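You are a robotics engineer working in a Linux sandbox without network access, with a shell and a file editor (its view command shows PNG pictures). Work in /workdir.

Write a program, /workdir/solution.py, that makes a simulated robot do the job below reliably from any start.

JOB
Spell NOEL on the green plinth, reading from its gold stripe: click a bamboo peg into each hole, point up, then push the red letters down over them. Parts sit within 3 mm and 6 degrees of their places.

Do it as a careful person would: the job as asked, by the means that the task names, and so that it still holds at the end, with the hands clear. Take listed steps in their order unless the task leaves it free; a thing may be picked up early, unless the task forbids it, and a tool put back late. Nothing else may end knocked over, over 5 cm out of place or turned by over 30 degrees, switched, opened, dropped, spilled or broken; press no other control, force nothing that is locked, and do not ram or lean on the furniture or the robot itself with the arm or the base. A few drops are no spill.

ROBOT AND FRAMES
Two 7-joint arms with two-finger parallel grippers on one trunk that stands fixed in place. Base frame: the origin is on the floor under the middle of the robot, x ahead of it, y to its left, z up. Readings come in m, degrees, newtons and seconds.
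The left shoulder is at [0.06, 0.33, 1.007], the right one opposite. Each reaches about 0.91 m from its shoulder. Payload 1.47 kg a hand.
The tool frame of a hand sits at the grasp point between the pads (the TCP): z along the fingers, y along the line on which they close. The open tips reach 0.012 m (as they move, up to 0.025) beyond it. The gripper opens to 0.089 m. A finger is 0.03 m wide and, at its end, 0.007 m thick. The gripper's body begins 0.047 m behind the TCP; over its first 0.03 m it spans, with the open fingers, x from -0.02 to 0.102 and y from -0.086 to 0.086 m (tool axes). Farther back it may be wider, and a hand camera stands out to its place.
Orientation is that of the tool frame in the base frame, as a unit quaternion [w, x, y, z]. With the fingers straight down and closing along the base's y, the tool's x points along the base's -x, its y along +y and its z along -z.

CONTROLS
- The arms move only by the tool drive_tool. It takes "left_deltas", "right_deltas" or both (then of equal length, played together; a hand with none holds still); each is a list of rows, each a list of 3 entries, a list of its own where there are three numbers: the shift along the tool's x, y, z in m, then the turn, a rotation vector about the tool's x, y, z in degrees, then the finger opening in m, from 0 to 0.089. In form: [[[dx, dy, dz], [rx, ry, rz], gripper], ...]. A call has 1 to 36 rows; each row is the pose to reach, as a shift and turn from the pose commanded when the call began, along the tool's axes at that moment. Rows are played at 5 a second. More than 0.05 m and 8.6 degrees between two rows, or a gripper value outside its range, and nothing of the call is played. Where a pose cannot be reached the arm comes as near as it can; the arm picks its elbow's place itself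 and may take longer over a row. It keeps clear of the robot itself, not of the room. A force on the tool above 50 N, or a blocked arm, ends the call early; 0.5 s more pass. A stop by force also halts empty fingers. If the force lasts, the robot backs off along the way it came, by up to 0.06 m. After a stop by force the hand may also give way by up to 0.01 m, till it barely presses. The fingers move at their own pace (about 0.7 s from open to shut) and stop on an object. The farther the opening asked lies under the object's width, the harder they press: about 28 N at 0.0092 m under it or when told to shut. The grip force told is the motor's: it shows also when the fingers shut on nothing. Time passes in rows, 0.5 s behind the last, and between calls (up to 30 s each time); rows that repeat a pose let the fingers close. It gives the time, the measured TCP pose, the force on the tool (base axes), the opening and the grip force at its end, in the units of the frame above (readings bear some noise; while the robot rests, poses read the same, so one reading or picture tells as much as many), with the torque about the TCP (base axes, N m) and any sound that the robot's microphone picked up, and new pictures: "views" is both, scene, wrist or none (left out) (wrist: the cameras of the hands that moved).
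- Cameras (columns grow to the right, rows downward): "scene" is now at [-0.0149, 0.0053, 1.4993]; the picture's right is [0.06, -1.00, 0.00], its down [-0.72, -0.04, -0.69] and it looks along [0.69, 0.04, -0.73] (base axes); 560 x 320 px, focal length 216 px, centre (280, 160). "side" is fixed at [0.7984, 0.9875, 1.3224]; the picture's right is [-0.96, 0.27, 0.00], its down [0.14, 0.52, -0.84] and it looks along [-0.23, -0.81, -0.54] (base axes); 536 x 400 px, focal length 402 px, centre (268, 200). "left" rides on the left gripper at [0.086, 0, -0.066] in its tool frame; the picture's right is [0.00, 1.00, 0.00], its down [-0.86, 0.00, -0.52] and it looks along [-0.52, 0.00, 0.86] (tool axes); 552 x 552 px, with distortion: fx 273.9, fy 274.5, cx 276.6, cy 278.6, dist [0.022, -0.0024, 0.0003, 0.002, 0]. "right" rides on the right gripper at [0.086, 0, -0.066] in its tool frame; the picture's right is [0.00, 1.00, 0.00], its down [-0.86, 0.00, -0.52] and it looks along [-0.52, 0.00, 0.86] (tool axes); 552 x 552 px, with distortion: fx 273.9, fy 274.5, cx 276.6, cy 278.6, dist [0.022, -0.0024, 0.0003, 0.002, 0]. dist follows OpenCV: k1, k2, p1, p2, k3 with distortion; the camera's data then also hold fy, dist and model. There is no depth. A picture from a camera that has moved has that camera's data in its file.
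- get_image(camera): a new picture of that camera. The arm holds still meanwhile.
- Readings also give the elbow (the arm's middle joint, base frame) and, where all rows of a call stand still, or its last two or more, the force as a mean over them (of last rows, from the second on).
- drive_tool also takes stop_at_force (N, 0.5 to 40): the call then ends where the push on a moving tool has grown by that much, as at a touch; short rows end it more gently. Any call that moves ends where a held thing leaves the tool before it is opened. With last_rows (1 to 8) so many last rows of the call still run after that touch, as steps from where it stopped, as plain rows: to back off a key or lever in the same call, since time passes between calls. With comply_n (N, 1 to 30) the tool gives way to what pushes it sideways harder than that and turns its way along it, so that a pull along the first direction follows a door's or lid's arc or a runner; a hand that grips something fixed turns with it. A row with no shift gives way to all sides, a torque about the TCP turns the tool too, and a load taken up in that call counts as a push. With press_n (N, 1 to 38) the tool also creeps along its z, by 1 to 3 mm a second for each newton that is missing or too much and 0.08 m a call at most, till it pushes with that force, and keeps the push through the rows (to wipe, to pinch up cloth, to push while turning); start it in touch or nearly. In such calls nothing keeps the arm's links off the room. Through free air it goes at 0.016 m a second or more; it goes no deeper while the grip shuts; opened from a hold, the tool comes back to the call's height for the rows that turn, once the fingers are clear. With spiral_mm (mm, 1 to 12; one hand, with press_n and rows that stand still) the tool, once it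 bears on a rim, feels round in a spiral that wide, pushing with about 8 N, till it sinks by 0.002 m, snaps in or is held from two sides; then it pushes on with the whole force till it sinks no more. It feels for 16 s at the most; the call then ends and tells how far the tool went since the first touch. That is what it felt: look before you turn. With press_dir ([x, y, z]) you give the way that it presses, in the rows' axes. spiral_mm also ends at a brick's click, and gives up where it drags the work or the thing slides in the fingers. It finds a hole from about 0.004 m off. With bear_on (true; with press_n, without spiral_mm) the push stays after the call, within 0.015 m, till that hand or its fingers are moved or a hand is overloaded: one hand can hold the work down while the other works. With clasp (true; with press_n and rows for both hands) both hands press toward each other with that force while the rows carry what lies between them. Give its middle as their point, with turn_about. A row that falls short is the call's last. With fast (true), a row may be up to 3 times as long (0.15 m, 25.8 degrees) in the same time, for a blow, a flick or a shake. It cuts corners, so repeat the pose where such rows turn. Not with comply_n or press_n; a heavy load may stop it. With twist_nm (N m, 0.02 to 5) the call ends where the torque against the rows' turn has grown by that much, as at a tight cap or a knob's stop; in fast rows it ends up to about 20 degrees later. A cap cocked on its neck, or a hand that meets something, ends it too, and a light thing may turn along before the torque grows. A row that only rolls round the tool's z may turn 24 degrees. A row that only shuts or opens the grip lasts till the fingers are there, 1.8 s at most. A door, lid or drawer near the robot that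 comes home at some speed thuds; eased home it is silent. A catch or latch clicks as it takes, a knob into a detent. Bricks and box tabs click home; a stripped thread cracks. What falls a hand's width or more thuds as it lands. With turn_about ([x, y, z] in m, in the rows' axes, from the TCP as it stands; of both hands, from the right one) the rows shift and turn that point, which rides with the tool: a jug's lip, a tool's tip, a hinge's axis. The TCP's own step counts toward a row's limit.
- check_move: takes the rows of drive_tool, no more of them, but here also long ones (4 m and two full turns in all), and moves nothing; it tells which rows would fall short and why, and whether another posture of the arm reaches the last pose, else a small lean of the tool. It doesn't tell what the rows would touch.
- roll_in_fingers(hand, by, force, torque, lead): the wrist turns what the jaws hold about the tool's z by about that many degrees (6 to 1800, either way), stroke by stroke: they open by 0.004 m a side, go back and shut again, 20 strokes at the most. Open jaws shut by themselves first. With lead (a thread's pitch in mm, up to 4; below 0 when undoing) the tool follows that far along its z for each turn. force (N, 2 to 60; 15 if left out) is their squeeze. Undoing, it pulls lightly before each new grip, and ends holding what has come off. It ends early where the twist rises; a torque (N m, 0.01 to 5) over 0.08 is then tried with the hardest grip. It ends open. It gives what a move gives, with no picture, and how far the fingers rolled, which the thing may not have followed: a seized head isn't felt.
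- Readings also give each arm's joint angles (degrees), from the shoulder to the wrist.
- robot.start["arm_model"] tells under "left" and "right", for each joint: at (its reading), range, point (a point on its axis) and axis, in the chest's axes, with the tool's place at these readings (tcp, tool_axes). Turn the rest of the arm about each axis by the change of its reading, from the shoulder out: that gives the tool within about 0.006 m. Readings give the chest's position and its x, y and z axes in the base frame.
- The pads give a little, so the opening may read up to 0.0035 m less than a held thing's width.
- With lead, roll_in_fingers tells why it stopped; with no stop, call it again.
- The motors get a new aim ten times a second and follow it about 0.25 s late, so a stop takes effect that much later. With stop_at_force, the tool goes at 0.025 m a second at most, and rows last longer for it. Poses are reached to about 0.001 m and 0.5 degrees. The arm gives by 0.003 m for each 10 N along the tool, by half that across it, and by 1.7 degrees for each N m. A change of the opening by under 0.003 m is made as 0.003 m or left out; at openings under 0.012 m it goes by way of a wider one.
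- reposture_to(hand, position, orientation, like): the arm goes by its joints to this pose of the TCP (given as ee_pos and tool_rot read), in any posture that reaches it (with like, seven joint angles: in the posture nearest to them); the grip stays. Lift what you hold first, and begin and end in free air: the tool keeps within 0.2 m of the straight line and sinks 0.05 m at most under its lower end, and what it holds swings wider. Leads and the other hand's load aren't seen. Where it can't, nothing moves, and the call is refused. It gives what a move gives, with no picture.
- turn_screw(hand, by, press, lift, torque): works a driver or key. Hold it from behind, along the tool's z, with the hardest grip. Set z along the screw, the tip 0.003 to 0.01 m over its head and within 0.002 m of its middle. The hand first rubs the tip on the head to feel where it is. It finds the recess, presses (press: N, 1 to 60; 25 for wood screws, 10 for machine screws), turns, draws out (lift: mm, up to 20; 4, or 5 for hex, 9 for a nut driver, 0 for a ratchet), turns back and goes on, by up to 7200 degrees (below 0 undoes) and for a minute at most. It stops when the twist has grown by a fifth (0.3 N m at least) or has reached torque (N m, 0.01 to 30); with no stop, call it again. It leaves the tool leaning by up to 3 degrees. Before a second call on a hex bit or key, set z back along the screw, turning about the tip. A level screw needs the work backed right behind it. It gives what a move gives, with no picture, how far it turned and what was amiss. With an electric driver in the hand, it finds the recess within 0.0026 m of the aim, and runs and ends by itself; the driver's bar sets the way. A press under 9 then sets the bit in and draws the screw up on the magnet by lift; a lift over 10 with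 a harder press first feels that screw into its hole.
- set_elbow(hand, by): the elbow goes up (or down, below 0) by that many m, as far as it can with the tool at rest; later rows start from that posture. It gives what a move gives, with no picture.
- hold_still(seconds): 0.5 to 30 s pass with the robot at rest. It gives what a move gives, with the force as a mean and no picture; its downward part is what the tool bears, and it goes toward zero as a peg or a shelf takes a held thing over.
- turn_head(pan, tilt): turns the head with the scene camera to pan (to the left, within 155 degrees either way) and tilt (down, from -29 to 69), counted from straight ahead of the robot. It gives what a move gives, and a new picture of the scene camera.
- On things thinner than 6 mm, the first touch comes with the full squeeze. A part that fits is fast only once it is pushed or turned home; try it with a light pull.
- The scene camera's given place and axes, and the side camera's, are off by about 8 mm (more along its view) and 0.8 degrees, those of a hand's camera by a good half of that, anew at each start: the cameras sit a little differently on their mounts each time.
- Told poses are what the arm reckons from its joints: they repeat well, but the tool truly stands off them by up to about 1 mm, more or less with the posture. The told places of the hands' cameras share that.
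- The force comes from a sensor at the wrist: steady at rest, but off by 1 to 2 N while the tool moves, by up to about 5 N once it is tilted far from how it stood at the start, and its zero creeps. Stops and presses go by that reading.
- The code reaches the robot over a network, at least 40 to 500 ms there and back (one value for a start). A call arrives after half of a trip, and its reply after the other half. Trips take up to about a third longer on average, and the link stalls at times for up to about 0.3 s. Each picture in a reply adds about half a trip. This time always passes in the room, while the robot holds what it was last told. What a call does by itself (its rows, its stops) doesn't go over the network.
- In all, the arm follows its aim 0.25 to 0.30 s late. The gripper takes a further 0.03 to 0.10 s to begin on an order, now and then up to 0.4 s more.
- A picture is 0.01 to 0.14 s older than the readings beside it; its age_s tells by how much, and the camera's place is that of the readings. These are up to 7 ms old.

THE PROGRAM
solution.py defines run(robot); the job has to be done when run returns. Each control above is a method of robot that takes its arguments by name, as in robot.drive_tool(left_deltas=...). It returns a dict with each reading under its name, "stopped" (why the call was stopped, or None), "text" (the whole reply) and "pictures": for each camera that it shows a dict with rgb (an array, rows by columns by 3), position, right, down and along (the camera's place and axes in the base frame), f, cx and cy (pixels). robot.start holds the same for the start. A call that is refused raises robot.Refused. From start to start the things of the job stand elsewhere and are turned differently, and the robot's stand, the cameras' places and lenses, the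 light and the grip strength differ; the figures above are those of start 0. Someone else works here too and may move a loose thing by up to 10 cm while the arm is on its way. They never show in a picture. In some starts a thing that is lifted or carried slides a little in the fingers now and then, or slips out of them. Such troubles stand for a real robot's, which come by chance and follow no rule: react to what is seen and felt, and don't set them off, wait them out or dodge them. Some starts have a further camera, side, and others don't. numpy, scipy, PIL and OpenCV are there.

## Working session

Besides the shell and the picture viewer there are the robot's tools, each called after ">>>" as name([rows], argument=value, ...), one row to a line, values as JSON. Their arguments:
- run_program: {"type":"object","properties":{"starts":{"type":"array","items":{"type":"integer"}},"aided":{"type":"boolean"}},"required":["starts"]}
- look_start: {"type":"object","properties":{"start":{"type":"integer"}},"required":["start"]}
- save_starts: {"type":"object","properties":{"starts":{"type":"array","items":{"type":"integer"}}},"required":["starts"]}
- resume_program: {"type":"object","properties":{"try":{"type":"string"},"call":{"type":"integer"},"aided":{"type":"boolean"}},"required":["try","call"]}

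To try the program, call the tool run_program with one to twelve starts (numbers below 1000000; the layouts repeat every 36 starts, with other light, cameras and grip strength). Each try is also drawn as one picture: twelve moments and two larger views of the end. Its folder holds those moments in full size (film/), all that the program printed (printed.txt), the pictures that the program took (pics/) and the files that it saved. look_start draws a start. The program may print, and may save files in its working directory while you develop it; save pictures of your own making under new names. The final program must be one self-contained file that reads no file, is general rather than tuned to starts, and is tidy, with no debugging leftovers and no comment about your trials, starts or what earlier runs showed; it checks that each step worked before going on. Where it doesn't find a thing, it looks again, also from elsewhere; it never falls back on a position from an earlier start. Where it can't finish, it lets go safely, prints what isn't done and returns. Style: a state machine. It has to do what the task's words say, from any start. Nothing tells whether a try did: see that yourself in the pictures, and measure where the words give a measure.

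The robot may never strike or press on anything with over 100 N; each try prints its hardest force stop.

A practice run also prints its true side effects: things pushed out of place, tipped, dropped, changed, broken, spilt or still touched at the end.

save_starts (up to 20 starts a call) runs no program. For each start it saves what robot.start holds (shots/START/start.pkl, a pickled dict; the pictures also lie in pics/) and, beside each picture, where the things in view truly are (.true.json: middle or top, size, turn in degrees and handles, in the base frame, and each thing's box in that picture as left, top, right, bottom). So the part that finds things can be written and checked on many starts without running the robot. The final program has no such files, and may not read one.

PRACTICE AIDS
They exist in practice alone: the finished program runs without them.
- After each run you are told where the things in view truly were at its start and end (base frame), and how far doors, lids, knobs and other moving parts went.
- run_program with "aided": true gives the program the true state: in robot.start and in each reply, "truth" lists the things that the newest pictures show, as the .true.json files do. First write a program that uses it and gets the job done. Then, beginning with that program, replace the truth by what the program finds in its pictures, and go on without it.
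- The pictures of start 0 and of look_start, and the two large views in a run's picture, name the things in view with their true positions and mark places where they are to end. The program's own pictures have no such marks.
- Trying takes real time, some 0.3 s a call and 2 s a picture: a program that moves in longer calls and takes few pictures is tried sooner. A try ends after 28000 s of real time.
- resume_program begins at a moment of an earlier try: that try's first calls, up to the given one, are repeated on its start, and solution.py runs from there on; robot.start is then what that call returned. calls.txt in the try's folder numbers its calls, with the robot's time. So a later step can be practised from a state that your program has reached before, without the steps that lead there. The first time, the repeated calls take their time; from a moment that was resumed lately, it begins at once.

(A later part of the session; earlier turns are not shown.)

```bash
cd /workdir && cat src/a_geometry.py src/b_arm.py
```

```text
"""Spell NOEL on the green plinth: click the pegs into its holes, then push the letters over them.

Lengths are in metres, angles in degrees, and poses are 4 x 4 matrices in the base frame.
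The frames of the plinth and of a letter have x to the reader's right, y away from the
reader and z up.  The job itself is the state machine `Job` at the end of the file.
"""
import collections
import enum
import functools
import itertools
import math
from dataclasses import dataclass, replace

import cv2
import numpy as np
from scipy import ndimage
from scipy.optimize import least_squares
from scipy.spatial.transform import Rotation

MM = 0.001
X, Y, Z = np.eye(3)
DOWN = np.diag([-1.0, 1.0, -1.0])      # fingers down, hand camera on the robot's side


class Trouble(Exception):
    """A step did not work out; the job looks again and goes on."""


# ---------------------------------------------------------------------------- geometry

def rot(axis, degrees):
    return Rotation.from_rotvec(np.asarray(axis, float) * math.radians(degrees)).as_matrix()


def pose(position=(0, 0, 0), rotation=np.eye(3)):
    """One pose, or a stack of them if the arguments are stacks."""
    position, rotation = np.asarray(position, float), np.asarray(rotation, float)
    result = np.zeros(np.broadcast_shapes(position.shape[:-1], rotation.shape[:-2]) + (4, 4))
    result[..., :3, :3], result[..., :3, 3], result[..., 3, 3] = rotation, position, 1
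    return result


def inverse(frame):
    return np.linalg.inv(frame)


def apply(frame, points):
    """Points given in a frame (or in each of a stack of frames), as seen from outside it."""
    points = np.asarray(points)
    moved = np.atleast_2d(points) @ np.swapaxes(frame[..., :3, :3], -1, -2) + frame[..., None, :3, 3]
    return moved[..., 0, :] if points.ndim == 1 else moved


def raised(frame, height):
    return pose(Z * height) @ frame


def nudge(six):
    """The pose of a shift and a rotation vector in radians."""
    return pose(six[:3], Rotation.from_rotvec(six[3:]).as_matrix())


def turn_of(frame):
    return Rotation.from_matrix(frame[..., :3, :3]).as_rotvec(degrees=True)


def apart(first, second):
    """Distance and angle between two poses."""
    step = inverse(first) @ second
    return np.linalg.norm(step[..., :3, 3], axis=-1), np.linalg.norm(turn_of(step), axis=-1)


def unit(vector):
    return vector / (np.linalg.norm(vector, axis=-1, keepdims=True) + 1e-12)


def heading_of(vector):
    return np.degrees(np.arctan2(vector[..., 1], vector[..., 0]))


def slant_of(vector):
    """Angle between a unit vector and straight up."""
    return np.degrees(np.arccos(np.clip(vector[..., 2], -1, 1)))


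def wrapped(degrees):
    return (degrees + 180) % 360 - 180


def pointing(heading, tilt):
    """Tool orientation with the fingers tilted from straight down toward a heading."""
    return rot(Z, heading) @ rot(Y, -tilt) @ DOWN


def swing_and_twist(frame):
    """A tool orientation as a twist about the vertical, followed by a swing away from it."""
    fingers = frame[:3, 2]
    swing = unit(np.cross(-Z, fingers)) * math.radians(slant_of(-fingers))
    rest = Rotation.from_rotvec(-swing).as_matrix() @ frame[:3, :3] @ DOWN
    return swing, heading_of(rest[:, 0])


def glide(start, end, long_way=False, step=0.03):
    """Tool poses along a straight line, without the start, close enough to be played as rows."""
    (swing0, twist0), (swing1, twist1) = swing_and_twist(start), swing_and_twist(end)
    twist = wrapped(twist1 - twist0)
    if long_way:
        twist -= math.copysign(360, twist)
    shift = end[:3, 3] - start[:3, 3]
    angle = math.hypot(twist, math.degrees(np.linalg.norm(swing1 - swing0)))
    count = max(1, math.ceil(np.linalg.norm(shift) / step), math.ceil(angle / 7))
    part = np.arange(1, count + 1)[:, None] / count
    turns = (Rotation.from_rotvec(swing0 + part * (swing1 - swing0))
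             * Rotation.from_rotvec(Z * np.radians(twist0 + part * twist)))
    return pose(start[:3, 3] + part * shift, turns.as_matrix() @ DOWN)


def backed(tool, distance):
    """A tool pose drawn back along its fingers."""
    return tool @ pose(-Z * distance)


def block(xs, ys, zs):
    """The corners of a box with limits in millimetres, as a 2 x 2 x 2 x 3 array."""
    return np.array(list(itertools.product(xs, ys, zs)), float).reshape(2, 2, 2, 3) * MM


def skin(corners, spacing):
    """Points all over the faces of a block."""
    lengths = [np.linalg.norm(np.diff(corners, axis=k), axis=-1).max() for k in range(3)]
    parts = [np.linspace(0, 1, math.ceil(length / spacing) + 1) for length in lengths]
    points = np.einsum('ai,bj,ck,ijkd->abcd', *[np.c_[1 - p, p] for p in parts], corners)
    outer = np.ones(points.shape[:3], bool)
    outer[1:-1, 1:-1, 1:-1] = False
    return points[outer]


# ---------------------------------------------------------------------------- the hand

WIDE_OPEN = 0.089
CAMERA_PLACE = np.array([0.086, 0.0, -0.066])
CAMERA_AIM = 17                        # from the fingers' direction to the free part of the picture
HAND_BODY = [block((-22, 32), (-55, 55), (-110, -48)), block((-38, 38), (-55, 55), (-165, -110)),
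             block((-57, -22), (-19, 19), (-122, -82)), block((72, 114), (-16, 16), (-102, -60)),
             block((32, 80), (-14, 14), (-128, -88)), block((-42, 42), (-42, 42), (-290, -165))]


def finger_reach(opening):
    """How far the finger tips lie beyond the TCP."""
    return np.interp(opening / MM, [0, 8, 20, 40, 70, 89], [24.2, 24.9, 25.1, 24.1, 18.6, 11.8]) * MM


def finger_blocks(opening):
    inner, tip = opening / MM / 2, finger_reach(opening) / MM
    bend_y = np.interp(opening / MM, [8, 30, 70, 89], [57, 67, 82, 88])
    bend_z = np.interp(opening / MM, [8, 30, 70, 89], [-44, -50, -65, -75])
    link = block((-7, 7), (inner, bend_y), (bend_z - 14, bend_z + 6))
    link[:, 0, 1, 1:] = np.array([inner + 18, tip - 44]) * MM
    link[:, 0, 0, 1] = 0.02
    finger = [block((-15, 15), (inner, inner + 7), (tip - 42, tip)),
              block((-8, 8), (inner + 7, inner + 14), (tip - 44, tip - 11)),
              block((-13, 13), (inner, inner + 18), (tip - 56, tip - 43)), link]
    return finger + [part * [1, -1, 1] for part in finger]


@functools.lru_cache(None)
def hand_points(opening):
    return np.vstack([skin(part, 0.007) for part in finger_blocks(opening)]
                     + [skin(part, 0.014) for part in HAND_BODY])


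# ---------------------------------------------------------------------------- the arms

class Kinematics:
    """The arm model, for many postures (rows of seven angles in radians) at once."""

    ARM_LENGTH, WRIST_OFFSET, HAND_LENGTH = 0.649, 0.076, 0.247

    def __init__(self, model, chest):
        self.at = np.radians(model['at'])
        self.limits = np.radians(np.array(model['range']) + [7, -7]).T
        self.points = np.array(model['point']) + chest
        self.axes = unit(np.array(model['axis']))
        self.tool = pose(np.array(model['tcp']) + chest,
                         Rotation.from_matrix(np.array(model['tool_axes']).T).as_matrix())
        self.cross = np.array([np.cross(np.eye(3), axis) for axis in self.axes])
        self.shoulder = self.points[0]

    def forward(self, postures):
        """The tool's pose, and a point on each joint's axis with that axis."""
        angles = (postures - self.at)[..., None, None]
        turns = np.eye(3) + np.sin(angles) * self.cross + (1 - np.cos(angles)) * (self.cross @ self.cross)
        rotation, shift, points, axes = np.tile(np.eye(3), (len(postures), 1, 1)), 0, [], []
        for joint in range(7):
            points.append(rotation @ self.points[joint] + shift)
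            axes.append(rotation @ self.axes[joint])
            rotation = rotation @ turns[:, joint]
            shift = points[-1] - rotation @ self.points[joint]
        return pose(shift, rotation) @ self.tool, np.stack(points, 1), np.stack(axes, 1)

    def solve(self, goal, postures, rounds):
        """Postures moved toward the goal, and how far each of them stays off it."""
        for round_ in range(rounds + 1):
            tool, points, axes = self.forward(postures)
            error = np.hstack([goal[:3, 3] - tool[:, :3, 3],
                               0.3 * np.radians(turn_of(goal @ inverse(tool)))])
            miss = np.linalg.norm(error, axis=1)
            if round_ == rounds or miss.max() < 0.3 * MM:
                return postures, miss
            slope = np.concatenate([np.cross(axes, tool[:, None, :3, 3] - points), 0.3 * axes], 2)
            normal = np.swapaxes(slope, 1, 2) @ slope + 2e-4 * np.eye(6)
            step = (slope @ np.linalg.solve(normal, error[..., None]))[..., 0]
            step *= np.minimum(1, 0.4 / (np.abs(step).max(1, keepdims=True) + 1e-9))
            postures = np.clip(postures + step, *self.limits)

    def strain(self, postures):
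        """How far postures are from an easy one with the elbow up."""
        elbow_drop = 0.3 + self.shoulder[2] - self.forward(postures)[1][:, 3, 2]
        return (4 * elbow_drop + 20 * np.maximum(0, elbow_drop - 0.22) + 0.15 * (postures[:, [0, 2, 4]] ** 2).sum(1)
                + 2 * np.maximum(0, 0.3 - postures[:, 5]) + 2 * np.maximum(0, np.abs(postures[:, 6]) - 2.7))

    def postures_for(self, goal):
        """Up to six postures with the elbow up that reach the goal, the easiest first."""
        facing = math.radians(heading_of(goal[:3, 3] - self.shoulder)) * self.axes[0, 2]
        seeds = [[facing + 0.6 * lean, 0.5, -lean, 1.4, wrist, 1.1, roll]
                 for lean in (-0.7, 0, 0.7) for wrist in (-1, 0, 1) for roll in (-2.3, 0, 2.3)]
        postures, miss = self.solve(goal, np.array(seeds), 25)
        strain, kept = self.strain(postures), []
        for index in np.argsort(strain):
            if miss[index] < MM and strain[index] < 3 and len(kept) < 6 \
                    and all(np.abs(postures[index] - other).max() > 0.3 for other in kept):
                kept.append(postures[index])
        return np.reshape(kept, (-1, 7))

    def follow(self, postures, path):
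        """The postures along a path, from each of those that can follow it without a jump."""
        trails = np.array(postures)[:, None]
        rolls = self.roll(np.concatenate([self.forward(trails[:1, 0])[0], path]))
        if np.abs(np.diff(rolls)).max(initial=0) > 180:
            return trails[:0]
        for goal in path:
            if len(trails):
                moved, miss = self.solve(goal, trails[:, -1], 5)
                good = (miss < 2 * MM) & (np.abs(moved - trails[:, -1]).max(1) < 0.6)
                trails = np.concatenate([trails, moved[:, None]], 1)[good]
        return trails

    def links(self, posture):
        """Shoulder, elbow, wrist, the back of the hand and the TCP."""
        tool, joints, _ = self.forward(posture.reshape(1, 7))
        return np.vstack([joints[0, [0, 3, 4]], apply(tool[0], [[0, 0, -self.HAND_LENGTH], [0, 0, 0]])])

    def shoulder_from_wrist(self, tools):
        """Where the shoulder lies from the back of the hand, along the tool's axes."""
        return np.einsum('...i,...ij->...j', self.shoulder - tools[..., :3, 3], tools[..., :3, :3]) \
            + Z * self.HAND_LENGTH

    def spare_reach(self, tools):
        """By how much the arm could be shorter and still reach these poses."""
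        x, y, z = np.moveaxis(self.shoulder_from_wrist(tools), -1, 0)
        return self.ARM_LENGTH - np.hypot(z, np.hypot(x, y) - self.WRIST_OFFSET)

    def roll(self, tools):
        """About the angle of the last joint; its stops lie where the camera faces the shoulder."""
        return heading_of(-self.shoulder_from_wrist(tools))

    def effort(self, tools):
        """A rough cost of holding these poses; infinite for those out of reach."""
        spare, tilt = self.spare_reach(tools), slant_of(-tools[..., :3, 2])
        bend = slant_of(-unit(self.shoulder_from_wrist(tools)))
        cost = ((tilt / 60) ** 2 + 1.5 * np.clip(1 - spare / 0.04, 0, 1) ** 2
                + np.clip((np.abs(self.roll(tools)) - 150) / 20, 0, 2) + np.clip((50 - bend) / 20, 0, 2))
        return np.where((spare > 0.004) & (tilt < 77), cost, np.inf)

    def within_reach(self, tool, spare=0.02):
        """The pose, drawn level toward the shoulder as far as is needed to reach it."""
        inward = unit((self.shoulder - tool[:3, 3]) * [1, 1, 0])
        tools = pose(np.arange(0, 0.3, 0.005)[:, None] * inward) @ tool
        return tools[np.argmax(self.spare_reach(tools) >= spare)]


class Arm:
    """One arm: its readings, its commanded pose and the calls that move it."""

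    def __init__(self, robot, readings, side):
        self.robot, self.readings, self.side = robot, readings, side
        self.outward = 1 if side == 'left' else -1
        self.model = Kinematics(readings['arm_model'][side], np.array(readings['chest position']))
        self.commanded, self.opening = self.tool, WIDE_OPEN
        self.mount_error = np.eye(4)
        self.board_yellow, self.board_warmth = 0.32, 0.15       # the board's colour in this hand's camera
        self.clicks = 0                         # heard while this arm worked

    def note(self, reply):
        self.readings.update(reply)
        self.clicks += 'snap' in str(reply.get('heard'))

    def read(self, name):
        return self.readings[f'{self.side}_{name}']

    @property
    def tool(self):
        w, x, y, z = self.read('tool_rot')
        return pose(self.read('ee_pos'), Rotation.from_quat([x, y, z, w]).as_matrix())

    @property
    def posture(self):
        return np.radians([self.read('joint angles')])

    @property
    def width(self):
        return self.read('grip_width')

    @property
    def links(self):
        return self.model.links(self.posture)

    def rows(self, path):
        steps = inverse(self.commanded) @ path
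        return [[shift.tolist(), turn.tolist(), float(self.opening)]
                for shift, turn in zip(steps[:, :3, 3], turn_of(steps))]

    def drive(self, path, touching=False, **options):
        """Play a path of tool poses; the reply of the last call tells whether it was stopped."""
        for first in range(0, len(path), 36):
            part = np.asarray(path[first:first + 36])
            reply = self.robot.drive_tool(**{f'{self.side}_deltas': self.rows(part)}, **options)
            self.note(reply)
            self.commanded = part[-1]
            if reply['stopped'] or 'press_n' in options:
                self.commanded = self.tool
                return reply
        distance, angle = apart(self.commanded, self.tool)
        if not touching and (distance > 2 * MM or angle > 1.5):
            self.note(self.robot.hold_still(seconds=0.5))
            distance, angle = apart(self.commanded, self.tool)
            if distance > 2 * MM or angle > 1.5:
                self.commanded = self.tool
        return reply

    def move(self, path, **options):
        """Play a path through free air, and make sure that the tool has come to its end."""
        reply = self.drive([*path, path[-1]], **options)
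        if not reply['stopped'] and not self.is_at(path[-1], 1.5 * MM):
            reply = self.drive(glide(self.commanded, path[-1]))
        if reply['stopped'] or not self.is_at(path[-1], 6 * MM):
            raise Trouble(f"the {self.side} hand did not get there ({reply['stopped'] or 'out of reach'})")

    def can_follow(self, path):
        """Ask the robot whether the hand would get along a path."""
        picked = np.unique(np.linspace(0, len(path) - 1, 36).round().astype(int))
        reply = self.robot.check_move(**{f'{self.side}_deltas': self.rows(np.asarray(path)[picked])})
        return f'{self.side} hand would fall short' not in reply

    def move_to(self, goal, step=0.03, **options):
        self.move(glide(self.commanded, goal, step=step), **options)

    def touch_down(self, goal, force):
        """Go slowly straight down to a goal, or until the push has grown by a force."""
        above = raised(goal, self.commanded[2, 3] - goal[2, 3])
        return self.drive([*glide(above, goal, step=1.2 * MM), goal], touching=True, stop_at_force=force)

    def press(self, force, give, stirring):
        """Press straight down while stirring (rows of mm ahead and aside), and give way to a push from the side."""
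        aside = self.commanded[:3, 1]
        path = pose(np.asarray(stirring) * MM @ [unit(np.cross(aside, Z)), aside]) @ self.commanded
        self.drive(path, press_n=force, comply_n=give, press_dir=(-self.commanded[2, :3]).tolist())
        self.note(self.robot.hold_still(seconds=0.5))
        self.commanded = self.tool

    def is_at(self, goal, tolerance):
        distance, angle = apart(goal, self.tool)
        return distance < tolerance and angle < tolerance / MM

    def open_to(self, opening):
        if opening != self.opening:
            self.opening = opening
            self.drive([self.commanded] * 2, touching=True)

    def reposture(self, goal, posture):
        """Go by the joints; False if the robot finds no way."""
        x, y, z, w = Rotation.from_matrix(goal[:3, :3]).as_quat()
        try:
            reply = self.robot.reposture_to(hand=self.side, position=goal[:3, 3].tolist(),
                                            orientation=[w, x, y, z], like=np.degrees(posture).tolist())
        except self.robot.Refused:
            return False
        self.note(reply)
        self.commanded = goal if self.is_at(goal, 2 * MM) and not reply['stopped'] else self.tool
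        return self.is_at(goal, 0.01)
```

```bash
cd /workdir && cat src/c_view.py src/d_plinth.py src/e_solids.py
```

```text
# ---------------------------------------------------------------------------- pictures

class View:
    """An undistorted picture with its camera, and what the robot hides of it."""

    def __init__(self, picture, arms, carrier=None):
        self.carrier = carrier
        self.told = pose(picture['position'], Rotation.from_matrix(
            np.array([picture['right'], picture['down'], picture['along']]).T).as_matrix())
        self.focal = np.array([picture['f'], picture.get('fy', picture['f'])])
        self.centre = np.array([picture['cx'], picture['cy']]) - 0.5
        rgb = np.ascontiguousarray(picture['rgb'])
        if 'dist' in picture:
            matrix = np.vstack([np.c_[np.diag(self.focal), self.centre], Z])
            maps = cv2.initUndistortRectifyMap(matrix, np.array(picture['dist']), None, matrix,
                                               rgb.shape[1::-1], cv2.CV_32FC1)
            rgb = cv2.remap(rgb, *maps, cv2.INTER_CUBIC, borderMode=cv2.BORDER_REPLICATE)
        self.rgb = cv2.GaussianBlur(rgb.astype(np.float32), (0, 0), 0.7)
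        self.shape = rgb.shape[:2]
        self.arms = [(arm is carrier, arm.tool, arm.width, arm.links) for arm in arms]

    @property
    def camera(self):
        return self.told @ self.carrier.mount_error if self.carrier else self.told

    def project(self, points, camera=None):
        """Pixels of points; those behind the camera land far outside the picture."""
        camera = self.camera if camera is None else camera
        seen = (points - camera[:3, 3]) @ camera[:3, :3]
        pixels = seen[..., :2] / np.maximum(seen[..., 2:], 1e-3) * self.focal + self.centre
        return np.where(seen[..., 2:] > 1e-3, np.clip(pixels, -5000, 5000), -5000)

    def scale_at(self, points):
        """Pixels per metre at these points."""
        return self.focal[0] / np.maximum(self.depths(points), 0.02)

    def on_level(self, pixels, height):
        """Where the rays of pixels meet a level plane."""
        camera = self.camera
        rays = np.c_[(pixels - self.centre) / self.focal, np.ones(len(pixels))] @ camera[:3, :3].T
        return camera[:3, 3] + rays * ((height - camera[2, 3]) / np.minimum(rays[:, 2:], -1e-3))

    def sample(self, image, points, outside=0.0):
        """Values of an image of this view's size at the pixels of points."""
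        return sample(np.asarray(image, np.float32), self.project(points), outside)

    def sees(self, points):
        return self.sample(self.hidden, points, outside=1) < 0.5

    def cover(self, blocks):
        """Mask of what convex solids, each given by its corners, cover of the picture."""
        mask = np.zeros(self.shape, np.uint8)
        for corners in blocks:
            points = skin(corners, 0.04)
            points = points[self.depths(points) > 0.015]
            if len(points) > 2:
                cv2.fillConvexPoly(mask, cv2.convexHull(np.rint(self.project(points)).astype(np.int32)), 1)
        return mask

    def recalibrated(self):
        for name in ('hidden', 'red', 'bamboo', 'pale'):
            self.__dict__.pop(name, None)

    def depths(self, points):
        camera = self.camera
        return (points - camera[:3, 3]) @ camera[:3, 2]

    def hidden(self):
        mask = np.zeros(self.shape, np.uint8)
        for own, tool, width, links in self.arms:
            parts = finger_blocks(width) + ([] if own else HAND_BODY)
            mask |= cv2.dilate(self.cover([apply(tool, part) for part in parts]), disc(7 if own else 3))
            if own:
                mask[-70:] = 1
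                continue
            for start, end in itertools.pairwise(links[:4]):
                for point in np.linspace(start, end, 12):
                    if self.scale_at(point) < self.focal[0] / 0.08:
                        cv2.circle(mask, np.rint(self.project(point)).astype(int).tolist(),
                                   int(0.075 * self.scale_at(point)), 1, -1)
        return mask > 0

    def green(self):
        red, green, blue = np.moveaxis(self.rgb, 2, 0)
        return (green > 1.25 * red + 2) & (green > 1.05 * blue)

    def wood(self):
        red, green, blue = np.moveaxis(self.rgb, 2, 0)
        return (red > 1.03 * green) & (red < 1.8 * green) & (green > 1.14 * blue) & (red > 25)

    def yellow(self):
        """Yellowness, the same in light and shadow: white < table < board < bamboo < gold."""
        return np.log((self.rgb[..., :2].min(2).clip(0) + 4) / (self.rgb[..., 2].clip(0) + 4))

    @property
    def warmth(self):
        """Red against green: bamboo < board < rack, each of them more so in shadow."""
        return np.log((self.rgb[..., 0].clip(0) + 4) / (self.rgb[..., 1].clip(0) + 4))

    def red(self):
        """From 1 on the letters' red to -1 on other colours, and 0 where the picture can't tell."""
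        red, others = self.rgb[..., 0], self.rgb[..., 1:].max(2)
        redness = np.clip((red - 1.9 * others - 4) / (0.3 * red + 4), -1, 1)
        doubt = np.where(self.hidden, 0, np.where(grown(self.green, 1), 0.3, 1))
        return np.where(redness < 0, redness * doubt, redness).astype(np.float32)

    def bamboo(self):
        """The same for the colour of the pegs."""
        over_board = self.yellow - self.carrier.board_yellow
        gold = grown(cv2.blur(over_board, (3, 3)) > 0.42, 2)
        straw = over_board - np.clip(self.warmth - self.carrier.board_warmth, -0.02, 0.12)
        likeness = cv2.morphologyEx(np.clip((straw - 0.06) / 0.03, -1, 1), cv2.MORPH_CLOSE, disc(2))
        unsure = gold | (likeness < 0) & (self.hidden | grown(self.red > 0, 1))
        return np.where(unsure, 0, likeness).astype(np.float32)

    def pale(self):
        """The same for white, grey and black, which belong to neither the table nor the kit."""
        pale = (self.yellow < self.carrier.board_yellow - 0.2) & ~self.green
        return np.where(self.hidden | grown(self.red > 0, 1), 0, 2 * pale - 1).astype(np.float32)


def grown(mask, radius):
    return cv2.dilate(mask.astype(np.uint8), disc(radius)) > 0


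def disc(radius):
    return cv2.getStructuringElement(cv2.MORPH_ELLIPSE, (2 * radius + 1,) * 2)


def sample(image, pixels, outside=0.0):
    """Interpolated values of a float32 image at an array of pixels of any shape."""
    flat = pixels.reshape(-1, 2).astype(np.float32)
    padded = np.pad(flat, ((0, -len(flat) % 256 if len(flat) else 256), (0, 0))).reshape(-1, 256, 2)
    values = cv2.remap(image, padded, None, cv2.INTER_LINEAR, borderValue=(outside,) * 3)
    return values.reshape(-1, *image.shape[2:])[:len(flat)].reshape(pixels.shape[:-1] + image.shape[2:])


def level_grid(xs, ys, height):
    return np.stack(np.broadcast_arrays(xs[:, None], ys[None], height), -1)


# ---------------------------------------------------------------------------- the plinth

BOARD, TABLE = -0.024, -0.036          # their levels, from the plinth's top
USUAL_TOP = 0.776                      # where the search for the plinth's top begins
HOLES = np.array([[x * MM, 0, 0] for x in (-148, -98, -41, 21, 53, 101, 142)])


def spot_plinth(views):
    """A rough pose of the plinth: a green bar of its size on a wooden ground."""
    cell = 0.005
    grid = level_grid(np.arange(0.3, 1.1, cell), np.arange(-0.7, 0.7, cell), USUAL_TOP)
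    green, wood = (np.max([view.sample(getattr(view, colour), grid) for view in views], 0)
                   for colour in ('green', 'wood'))
    unseen = ~np.any([view.sees(grid) for view in views], 0)
    offsets = level_grid(*[np.arange(-45, 46) * cell] * 2, 0.0)
    best, found = 0.1, None
    for yaw in range(-180, 0, 6):
        along, across = np.abs(offsets @ rot(Z, yaw))[..., :2].transpose(2, 0, 1)
        bar = (along < 0.175) & (across < 0.026)
        ground = (along < 0.21) & (across < 0.075) & ~((along < 0.185) & (across < 0.04))
        score = (cv2.filter2D(np.maximum(green, 0.2 * unseen), -1, bar / bar.sum())
                 - cv2.filter2D(1.5 * green + 1 - np.maximum(wood, 0.7 * unseen), -1, ground / ground.sum()))
        if score.max() > best:
            best, found = score.max(), pose(grid.reshape(-1, 3)[score.argmax()], rot(Z, yaw))
    return found


def dark_spots(view):
    """Middles of the round dark spots on green, in pixels."""
    green = view.rgb[..., 1]
    ground = cv2.morphologyEx(green, cv2.MORPH_CLOSE, np.ones((31, 31), np.uint8))
    count, labels, boxes, middles = cv2.connectedComponentsWithStats((green < 0.6 * ground).astype(np.uint8))
    spots = []
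    for label in range(1, count):
        left, top, width, height, area = boxes[label]
        if area < 8 or max(width, height) > 30 or area < 0.5 * width * height or min(left, top) < 5:
            continue
        window = np.s_[top - 5:top + height + 5, left - 5:left + width + 5]
        spot = (labels[window] == label).astype(np.uint8)
        ring = cv2.dilate(spot, disc(4)) > cv2.dilate(spot, disc(2))
        if view.green[window][ring].mean() > 0.85 and not view.hidden[window][spot > 0].any():
            spots.append(middles[label])
    return np.array(spots).reshape(-1, 2)


def match_holes(view, near):
    """Lay the row of holes over a view's dark spots, with the gold stripe in front of it.

    Gives the numbers of the holes seen, their pixels and the plinth's pose, or None.
    """
    pixels = dark_spots(view)
    spots = view.on_level(pixels, near[2, 3])
    close = np.linalg.norm(spots - near[:3, 3], axis=1) < 0.3
    pixels, spots = pixels[close], spots[close]
    best, match = 3.0, None
    for a, b in itertools.permutations(spots, 2):
        for i, j in itertools.combinations(range(len(HOLES)), 2):
            stretch = np.linalg.norm(b - a) / (HOLES[j, 0] - HOLES[i, 0])
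            if j - i < 2 or abs(stretch - 1) > 0.15:
                continue
            middle = a - unit(b - a) * stretch * HOLES[i, 0]
            gaps = np.linalg.norm(middle + HOLES[:, None, :1] * stretch * unit(b - a) - spots, axis=2)
            hit = gaps.min(1) < 4 * MM
            score = (1 - gaps.min(1)[hit] / 0.01).sum() - 4 * abs(stretch - 1) \
                - 5 * np.linalg.norm(middle - near[:3, 3])
            if score > best:
                camera = view.camera[:3, 3]
                plinth = pose(camera + (middle - camera) / stretch, rot(Z, heading_of(b - a)))
                front, back = (view.sample(view.yellow, apply(plinth, HOLES + side * Y)) for side in (-0.025, 0.025))
                if (front - back).mean() > 0.1:
                    best, match = score, (np.flatnonzero(hit), pixels[gaps.argmin(1)[hit]], plinth)
    return match


def calibrate(sightings, plinth, arms):
    """Fit the plinth's pose and the mounts of the hand cameras to sightings of the holes.

    Each picture may also have been taken a little off the pose that its arm reckoned.
    """
    spread = np.r_[np.tile([0.004, 0.004, 0.008, 0.007, 0.007, 0.007], len(arms)),
                   np.tile([0.0005] * 3 + [0.001] * 3, len(sightings))]

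    def unpack(values):
        errors = [nudge(six) for six in values[4:].reshape(-1, 6)]
        return plinth @ nudge([*values[:3], 0, 0, values[3]]), dict(zip(arms, errors)), errors[len(arms):]

    def misses(values):
        frame, mounts, strays = unpack(values)
        gaps = [view.project(apply(frame, HOLES[numbers]), view.told @ mounts[view.carrier] @ stray) - pixels
                for (view, numbers, pixels), stray in zip(sightings, strays)]
        return np.r_[np.vstack(gaps).ravel() / 0.25, values[4:] / spread]

    fit = least_squares(misses, np.zeros(4 + len(spread)), x_scale=0.005)
    fit = least_squares(misses, fit.x, x_scale=0.005, loss='soft_l1', f_scale=3, max_nfev=8)
    frame, mounts, _ = unpack(fit.x)
    board = apply(frame, level_grid(np.arange(-0.3, 0.3, 0.01), np.array([-0.16, -0.08, -0.06]), BOARD))
    for arm in arms:
        arm.mount_error = mounts[arm]
        arm.board_yellow, arm.board_warmth = np.median(np.vstack(
            [view.sample(np.dstack([view.yellow, view.warmth]), board)[view.sample(view.wood, board) > 0.9]
             for view, _, _ in sightings if view.carrier is arm]), 0)
    for view, _, _ in sightings:
        view.recalibrated()
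    return frame, 0.25 * np.median(np.abs(fit.fun[:-len(spread)]))


# ---------------------------------------------------------------------------- fitting solids to pictures

def silhouette(view, things):
    """Mask of things, each a pair of a solid (with convex pieces) and a pose, which may squash it."""
    mask = np.zeros(view.shape, np.uint8)
    for solid, frame in things:
        for piece in solid.pieces:
            corners = apply(frame, piece)
            if view.depths(corners).min() > 0.01:
                hull = cv2.convexHull(np.rint(view.project(corners) * 16).astype(np.int32))
                cv2.fillConvexPoly(mask, hull, 1, shift=4)
    return mask


def outline(view, solid, frame):
    """Points along the outlines of a solid's pieces, and the outward normals in the picture."""
    points, normals = [np.zeros((0, 3))], [np.zeros((0, 2))]
    for piece in solid.pieces:
        corners = apply(frame, piece)
        if view.depths(corners).min() > 0.01:
            pixels = view.project(corners)
            first = cv2.convexHull(pixels.astype(np.float32), returnPoints=False)[:, 0]
            second = np.roll(first, -1)
            edges = corners[second] - corners[first]
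            counts = np.ceil(np.linalg.norm(edges, axis=1) / (5 * solid.grain)).astype(int)
            edge = np.repeat(np.arange(len(counts)), counts)
            share = (np.arange(len(edge)) - (np.cumsum(counts) - counts)[edge] + 0.5) / counts[edge]
            points.append(corners[first][edge] + share[:, None] * edges[edge])
            normals.append(unit((pixels[second] - pixels[first])[edge, ::-1] * [1, -1]))
    return np.vstack(points), np.vstack(normals)


def stiffness(lengths, angles, axes=np.eye(3)):
    """For a pose that may give by these lengths along, and these angles about, three axes."""
    basis = np.kron(np.eye(2), axes)
    return basis @ np.diag(np.r_[lengths, np.radians(angles)] ** -2.0) @ basis.T


FAST = stiffness((0.05 * MM,) * 3, (0.05,) * 3)
UPRIGHT = stiffness((2 * MM, 2 * MM, 6 * MM), (0.5,) * 3)
AT_REST = stiffness((0.02, 0.02, 0.5 * MM), (0.3, 0.3, 20))
ANYHOW = stiffness((0.02, 0.02, 0.02), (20, 20, 20))


class Evidence:
    """What some views show of one colour, apart from what other known things explain."""

    def __init__(self, views, colour, others=()):
        self.views, self.images = views, []
        for view in views:
            image = getattr(view, colour)
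            self.images.append(np.where(grown(silhouette(view, others), 2), np.minimum(image, 0), image))

    def compare(self, solid, frame):
        """Areas over all views: the silhouette on the colour, off it, and the colour right beside it."""
        totals = np.zeros(3)
        for view, image in zip(self.views, self.images):
            mask = silhouette(view, [(solid, frame)])
            left, top, width, height = cv2.boundingRect(mask)
            if width:
                scale = view.scale_at(frame[:3, 3])
                near, far = (min(round(size * solid.grain * scale + 1), 40) for size in (1, 5))
                window = np.s_[max(top - far, 0):top + height + far, max(left - far, 0):left + width + far]
                mask, part = mask[window], image[window]
                inner, beside = cv2.erode(mask, disc(near)), grown(mask, far) & ~grown(mask, near)
                totals += np.array([(part.clip(0) * mask).sum(), -(part.clip(None, 0) * inner).sum(),
                                    (part.clip(0) * beside).sum()]) / max(scale, 700) ** 2
        return totals

    def gain(self, solid, frame):
        return self.compare(solid, frame) @ [1, -2, -1]

    def misfit(self, solid, frame):
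        """The share of the silhouettes that is wrong; None if too little of them is in sight."""
        on, off, beside = self.compare(solid, frame)
        return (off + beside) / (on + off) if on + off > solid.least_area else None

    def fits(self, solid, frame, tolerance):
        misfit = self.misfit(solid, frame)
        return misfit is not None and misfit < tolerance

    def edge_equations(self, solid, frame, reach):
        """How far the silhouettes' edges are from the colour's edges, and how a move changes that."""
        slopes, gaps = [], []
        for view, image in zip(self.views, self.images):
            points, normals = outline(view, solid, frame)
            pixels, scales, rows = view.project(points), view.scale_at(points), np.arange(len(points))
            steps = np.linspace(-1, 1, 25) * np.maximum(reach * scales, 3)[:, None]
            profiles = sample(image, pixels[:, None] + steps[..., None] * normals[:, None])
            last = np.cumsum(profiles - 0.3 * np.linspace(-1, 1, 25), axis=1).argmax(1).clip(0, 23)
            inside, outside = profiles[rows, last], profiles[rows, last + 1]
            across = steps[rows, last] + np.clip(inside / (inside - outside + 1e-6), -1, 2) * steps[:, 13]
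            edge = pixels + across[:, None] * normals
            own = silhouette(view, [(solid, frame)]).astype(np.float32)
            good = ((sample(own, pixels + 2 * normals) < 0.3) & (sample(image, edge - 2 * normals) > 0.5)
                    & (sample(image, edge + 2 * normals) < -0.1))
            ahead = -((pixels - view.centre) * normals).sum(1, keepdims=True) / view.focal[0]
            pushes = np.hstack([normals, ahead]) @ view.camera[:3, :3].T
            weights = good / np.hypot(0.7 / scales, solid.grain / 2) / 3
            slopes.append(np.hstack([pushes, np.cross(points - frame[:3, 3], pushes)]) * weights[:, None])
            gaps.append(across / scales * weights)
        return np.vstack(slopes), np.concatenate(gaps)

    def refine(self, solid, frame, hold, reaches=(9, 7, 5, 3, 2)):
        """Move a pose until its silhouettes fit; a stiffness holds it to where it began."""
        moved = np.zeros(6)
        for reach in reaches:
            slopes, gaps = self.edge_equations(solid, frame, reach * solid.grain)
            step = np.zeros(6)
            for _ in range(3):
                trust = slopes.T / (1 + ((gaps - slopes @ step) / (0.22 * reach)) ** 2)
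                step = np.linalg.solve(trust @ slopes + hold, trust @ gaps - hold @ moved)
            moved += step
            frame = pose(frame[:3, 3] + step[:3], nudge(step)[:3, :3] @ frame[:3, :3])
        return frame

    def best(self, solid, guesses, hold):
        """The best of several refined guesses."""
        fits = [self.refine(solid, guess, hold, (9, 9, 7, 5, 3, 2)) for guess in guesses]
        return max(fits, key=lambda frame: self.gain(solid, frame))

    def carve(self, points, slack):
        """Indices of the points that no view shows off the colour, and how many show them on it."""
        kept, votes = np.arange(len(points)), np.zeros(len(points))
        for view, image in zip(self.views, self.images):
            seen = view.sample(cv2.dilate(image, disc(slack)), points[kept])
            kept, votes = kept[seen > -0.5], (votes + (seen > 0.5))[seen > -0.5]
        return kept, votes
```

```bash
cd /workdir/dev && cat edit.py && cat harness.py && cat o_pegs.py && ls o_*.py && cat flow.py
```

```text
def sub(path, old, new):
    path='/workdir/src/'+path.removesuffix('.py')+'.py' if '/' not in path else path
    s=open(path).read()
    assert s.count(old)==1, (path, old, s.count(old))
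    open(path,'w').write(s.replace(old,new))
def between(path, first, after, new):
    """replace from `first` up to (not including) `after`"""
    path='/workdir/src/'+path.removesuffix('.py')+'.py' if '/' not in path else path
    s=open(path).read()
    assert s.count(first)==1, (first, s.count(first))
    i=s.index(first); j=s.index(after,i+len(first)) if after else len(s)
    open(path,'w').write(s[:i]+new+s[j:])


# ======================================================================== DEV HARNESS
import builtins, pickle, time, traceback, zlib, sys
class Tape:
    def __init__(s, robot, log):
        s.robot, s.start, s.Refused, s.log = robot, robot.start, robot.Refused, log
        s.f = open('tape.pkl', 'wb'); s.keep('start', {}, robot.start); s.n = 0; s.truth = {}; s.pegs = []; s.note(robot.start)
    def keep(s, name, args, reply):
        pickle.dump((name, args, reply), s.f); s.f.flush()
    def note(s, r):
        for t in r.get('truth') or []:
            s.truth[t['name']] = t
        if r.get('truth'): s.pegs = [t for t in r['truth'] if t['name'] == 'bamboo peg']
    def __getattr__(s, name):
        def call(**args):
            s.n += 1
            try: r = getattr(s.robot, name)(**args)
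            except s.robot.Refused as e:
                s.keep(name, args, str(e)); s.log(f'    [{s.n}] {name} REFUSED {e}'); raise
            s.keep(name, args, r); s.note(r)
            extra = {k[-9:]: (r[k][11:90] if k == 'stopped' else r[k]) for k in r if k in ('stopped', 'heard') and r[k] or 'went since' in k or 'fall short' in k}
            if extra: s.log(f'    [{s.n}] {name} {extra}')
            return r
        return call
def instrument(job, tape, log):
    mm = lambda v: (np.asarray(v) * 1e3).round(1).tolist()
    def versus(thing, frame):
        if isinstance(thing, Shape):
            t = tape.truth.get('tall letter ' + thing.name.lower())
            return t and f"err {mm(frame[:3, 3] - t['centre'])} yaw {heading_of(frame[:3, 0]):.0f}/{t['yaw']} tilt {slant_of(frame[:3, 2]):.0f}/{t['tilt']}"
        c = apply(frame, -Z * .019)
        if tape.pegs:
            t = min(tape.pegs, key=lambda t: np.linalg.norm(c - t['centre']))
            return f"err {mm(c - t['centre'])} tilt {slant_of(frame[:3, 2]):.0f}/{t['tilt']}" + (f" yaw {t.get('yaw')}" if t['tilt'] > 45 else '')
    for st in State:
        if st is State.DONE: continue
        def wrap(f, st=st):
            def g():
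                t0, n = time.process_time(), tape.n
                log(f"{job.readings['time_s']:.0f}s [{n}] {st.name}")
                nxt = f(); m = job.move; cpu = time.process_time() - t0
                if cpu > 3: log(f'    cpu {cpu:.1f}')
                if st is State.SURVEY: log('    plinth', mm(job.scene.plinth[:3, 3]), heading_of(job.scene.plinth[:3, 0]).round(2), 'pegs', len(job.scene.pegs), tape.truth.get('sign plinth', {}).get('centre'))
                if st in (State.FIND_LETTERS, State.CHECK_ENDS, State.INSPECT_SIGN):
                    for k, fr in job.scene.letters.items(): log('   ', k.name, mm(job.scene.local(fr[:3, 3])), versus(k, fr))
                if st is State.LET_GO and job.thing in job.scene.letters:
                    fr = job.scene.letters[job.thing]; log('    after', mm(apply(inverse(job.scene.plinth @ job.thing.seat), fr[:3, 3])), versus(job.thing, fr), job.thing in job.scene.seated)
                if st is State.FIND_PEGS:
                    for p in job.scene.pegs:
                        if p.rim is None: log('    loose', mm(job.scene.local(p.frame[:3, 3])), 'heading %.0f' % heading_of(p.frame[:3, 2]), versus(p, p.frame))
                if st is State.AIM_PEG and m and job.holding: log('    aimed', versus(job.thing, m.arm.tool @ inverse(m.grasp.tool)))
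                if st in (State.ENTER_HOLE, State.SINK_PEG, State.PRESS_PEG) and job.thing: log('    depth %.1f' % (job.peg_depth() * 1e3), 'clicked' * bool(job.thing.clicked), 'thumb' * (not job.holding), 'tool %.0f' % slant_of(-m.arm.tool[:3, 2]), versus(job.thing, m.arm.tool @ inverse(m.grasp.tool)))
                if st in (State.PUSH_LETTER, State.SET_DOWN): log('    off', mm(m.arm.tool[:3, 3] - m.drop[:3, 3]), m.arm.read('contact_force'), 'w', mm(m.arm.width))
                if st is State.GRIP: log('    w', mm(m.arm.width))
                if m and (st is State.CHOOSE or nxt is State.CARRY and st is not State.GRIP):
                    d = lambda T: '%d/%d' % (slant_of(-T[:3, 2]), m.arm.model.roll(T))
                    log(f"    MOVE {getattr(job.thing, 'name', 'peg')} {m.arm.side} {'' if m.grasp.seats else 'W '}{d(m.pick)} > {d(m.drop)} from {mm(job.scene.local(m.source.frame[:3, 3]))} to {mm(job.scene.local(m.target.frame[:3, 3]))} lean {slant_of(m.target.frame[:3, 2]):.0f} rows {len(m.carry)}")
                return nxt
            return g
        setattr(job, st.name.lower(), wrap(getattr(job, st.name.lower())))
    slip0, measure0, carry0, choose0 = job.measure_slip, job.measure, job.carry, job.choose
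    def slip(views):
        s = slip0(views); m = job.move; fr = m.arm.tool @ s @ inverse(m.grasp.tool); nom = m.arm.tool @ inverse(m.grasp.tool)
        log('    slip foot', mm(apply(fr, job.thing.foot) - apply(nom, job.thing.foot)), 'angle %.1f' % turn_of(s)[1], 'fit', versus(job.thing, fr), 'nominal', versus(job.thing, nom)); return s
    def measure(thing, views, hold):
        ev = job.scene.evidence(views, thing); fr = ev.refine(thing, job.scene.frame_of(thing), hold); mf = ev.misfit(thing, fr)
        log('    measure', thing.name, 'misfit', mf if mf is None else round(mf, 3), versus(thing, fr)); return measure0(thing, views, hold)
    rng = np.random.default_rng(zlib.crc32(tape.start['pictures']['scene']['rgb'].tobytes())); dropped = collections.Counter()
    def carry():
        m, kind = job.move, getattr(job.thing, 'name') == 'peg'; chance, most = DROPS[kind]
        if len(m.source.way) and rng.random() < chance and dropped[kind] < most:
            dropped[kind] += 1; path = [*glide_through(m.way_out, 0.01), *glide_through([m.way_out[-1], *m.carry], 0.01)]; n = rng.integers(3, len(path) + 1)
            if kind: job.thing.rim = None
            m.arm.move(path[:n]); log('  !! FORCED DROP', job.thing.name, n, len(path)); m.arm.open_to(m.grasp.opening); m.arm.open_to(0.); raise Trouble('forced drop')
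        return carry0()
    def choose():
        if PEGS_ONLY and job.pegs_inspected and all(p.home for p in job.scene.pegs) and len(job.scene.pegs) == 7: return State.FINISH
        return choose0()
    job.measure_slip, job.measure, job.carry, job.choose = slip, measure, carry, choose
    def spy(name):
        f = globals()[name]
        def g(view, at, *a):
            r = f(view, at, *a); log('   ', name, mm(r[0] - at), '%.3f' % r[1]); return r
        globals()[name] = g
    spy('locate_end'); spy('locate_hole')
PEGS_ONLY, DROPS = False, {True: (0, 0), False: (0, 0)}
def run(robot):
    global print
    out = open('log.txt', 'w'); said = []
    def log(*a): builtins.print(*a, file=out, flush=True)
    def print(*a): log('  !!', *a); said.append(' '.join(map(str, a))[:110])
    tape = Tape(robot, log); job = Job(tape); instrument(job, tape, log)
    try: job.run()
    except Exception: log(traceback.format_exc()); said.append(traceback.format_exc()[-300:])
    builtins.print(f"t={job.readings['time_s']:.0f} calls={tape.n}", ' | '.join(said[-8:]))
PEGS_ONLY=True
DROPS={True:(0.2,1),False:(0,0)}
o_entry.py
o_pegs.py
o_press.py
import re,sys,glob,os
"""one line per run, from its log"""
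for pat in sys.argv[1:]:
    for d in sorted(glob.glob('/workdir/runs/'+pat)):
        out=[]; st=None
        for l in open(d+'/log.txt'):
            m=re.match(r'(\d+)s \[(\d+)\] (\w+)',l)
            if m: st,n=m[3],m[2]; continue
            m=re.match(r'\s+depth (\S+) (clicked)? ?(thumb)? ?tool (\d+)',l)
            if m:
                x=float(m[1])
                if st=='ENTER_HOLE': out.append(f'e{x:.0f}' if x>0 else f'miss@{n}')
                if st=='SINK_PEG': out.append(f's{x:.0f}')
                if st=='PRESS_PEG': out.append(('T' if m[3] else 'G')+m[4]+('*' if m[2] else f'-@{n}'))
            m=re.match(r'\s+MOVE (\S+) (\w)\w+ (W )?',l)
            if m and m[1]!='peg': out.append(f'<{m[1]}{m[2]}{"w" if m[3] else ""}>')
            if l.startswith('  !!'): out.append(f'[{n}:'+re.sub(r'The |the |hand |did not get there |stopped in row \d+ \(\w+ ?\w*\): ','',l[5:].strip())[:int(os.environ.get('W',44))]+']')
            if 'Traceback' in l: out.append('CRASH')
        print(d.split('start')[1],' '.join(out))
```

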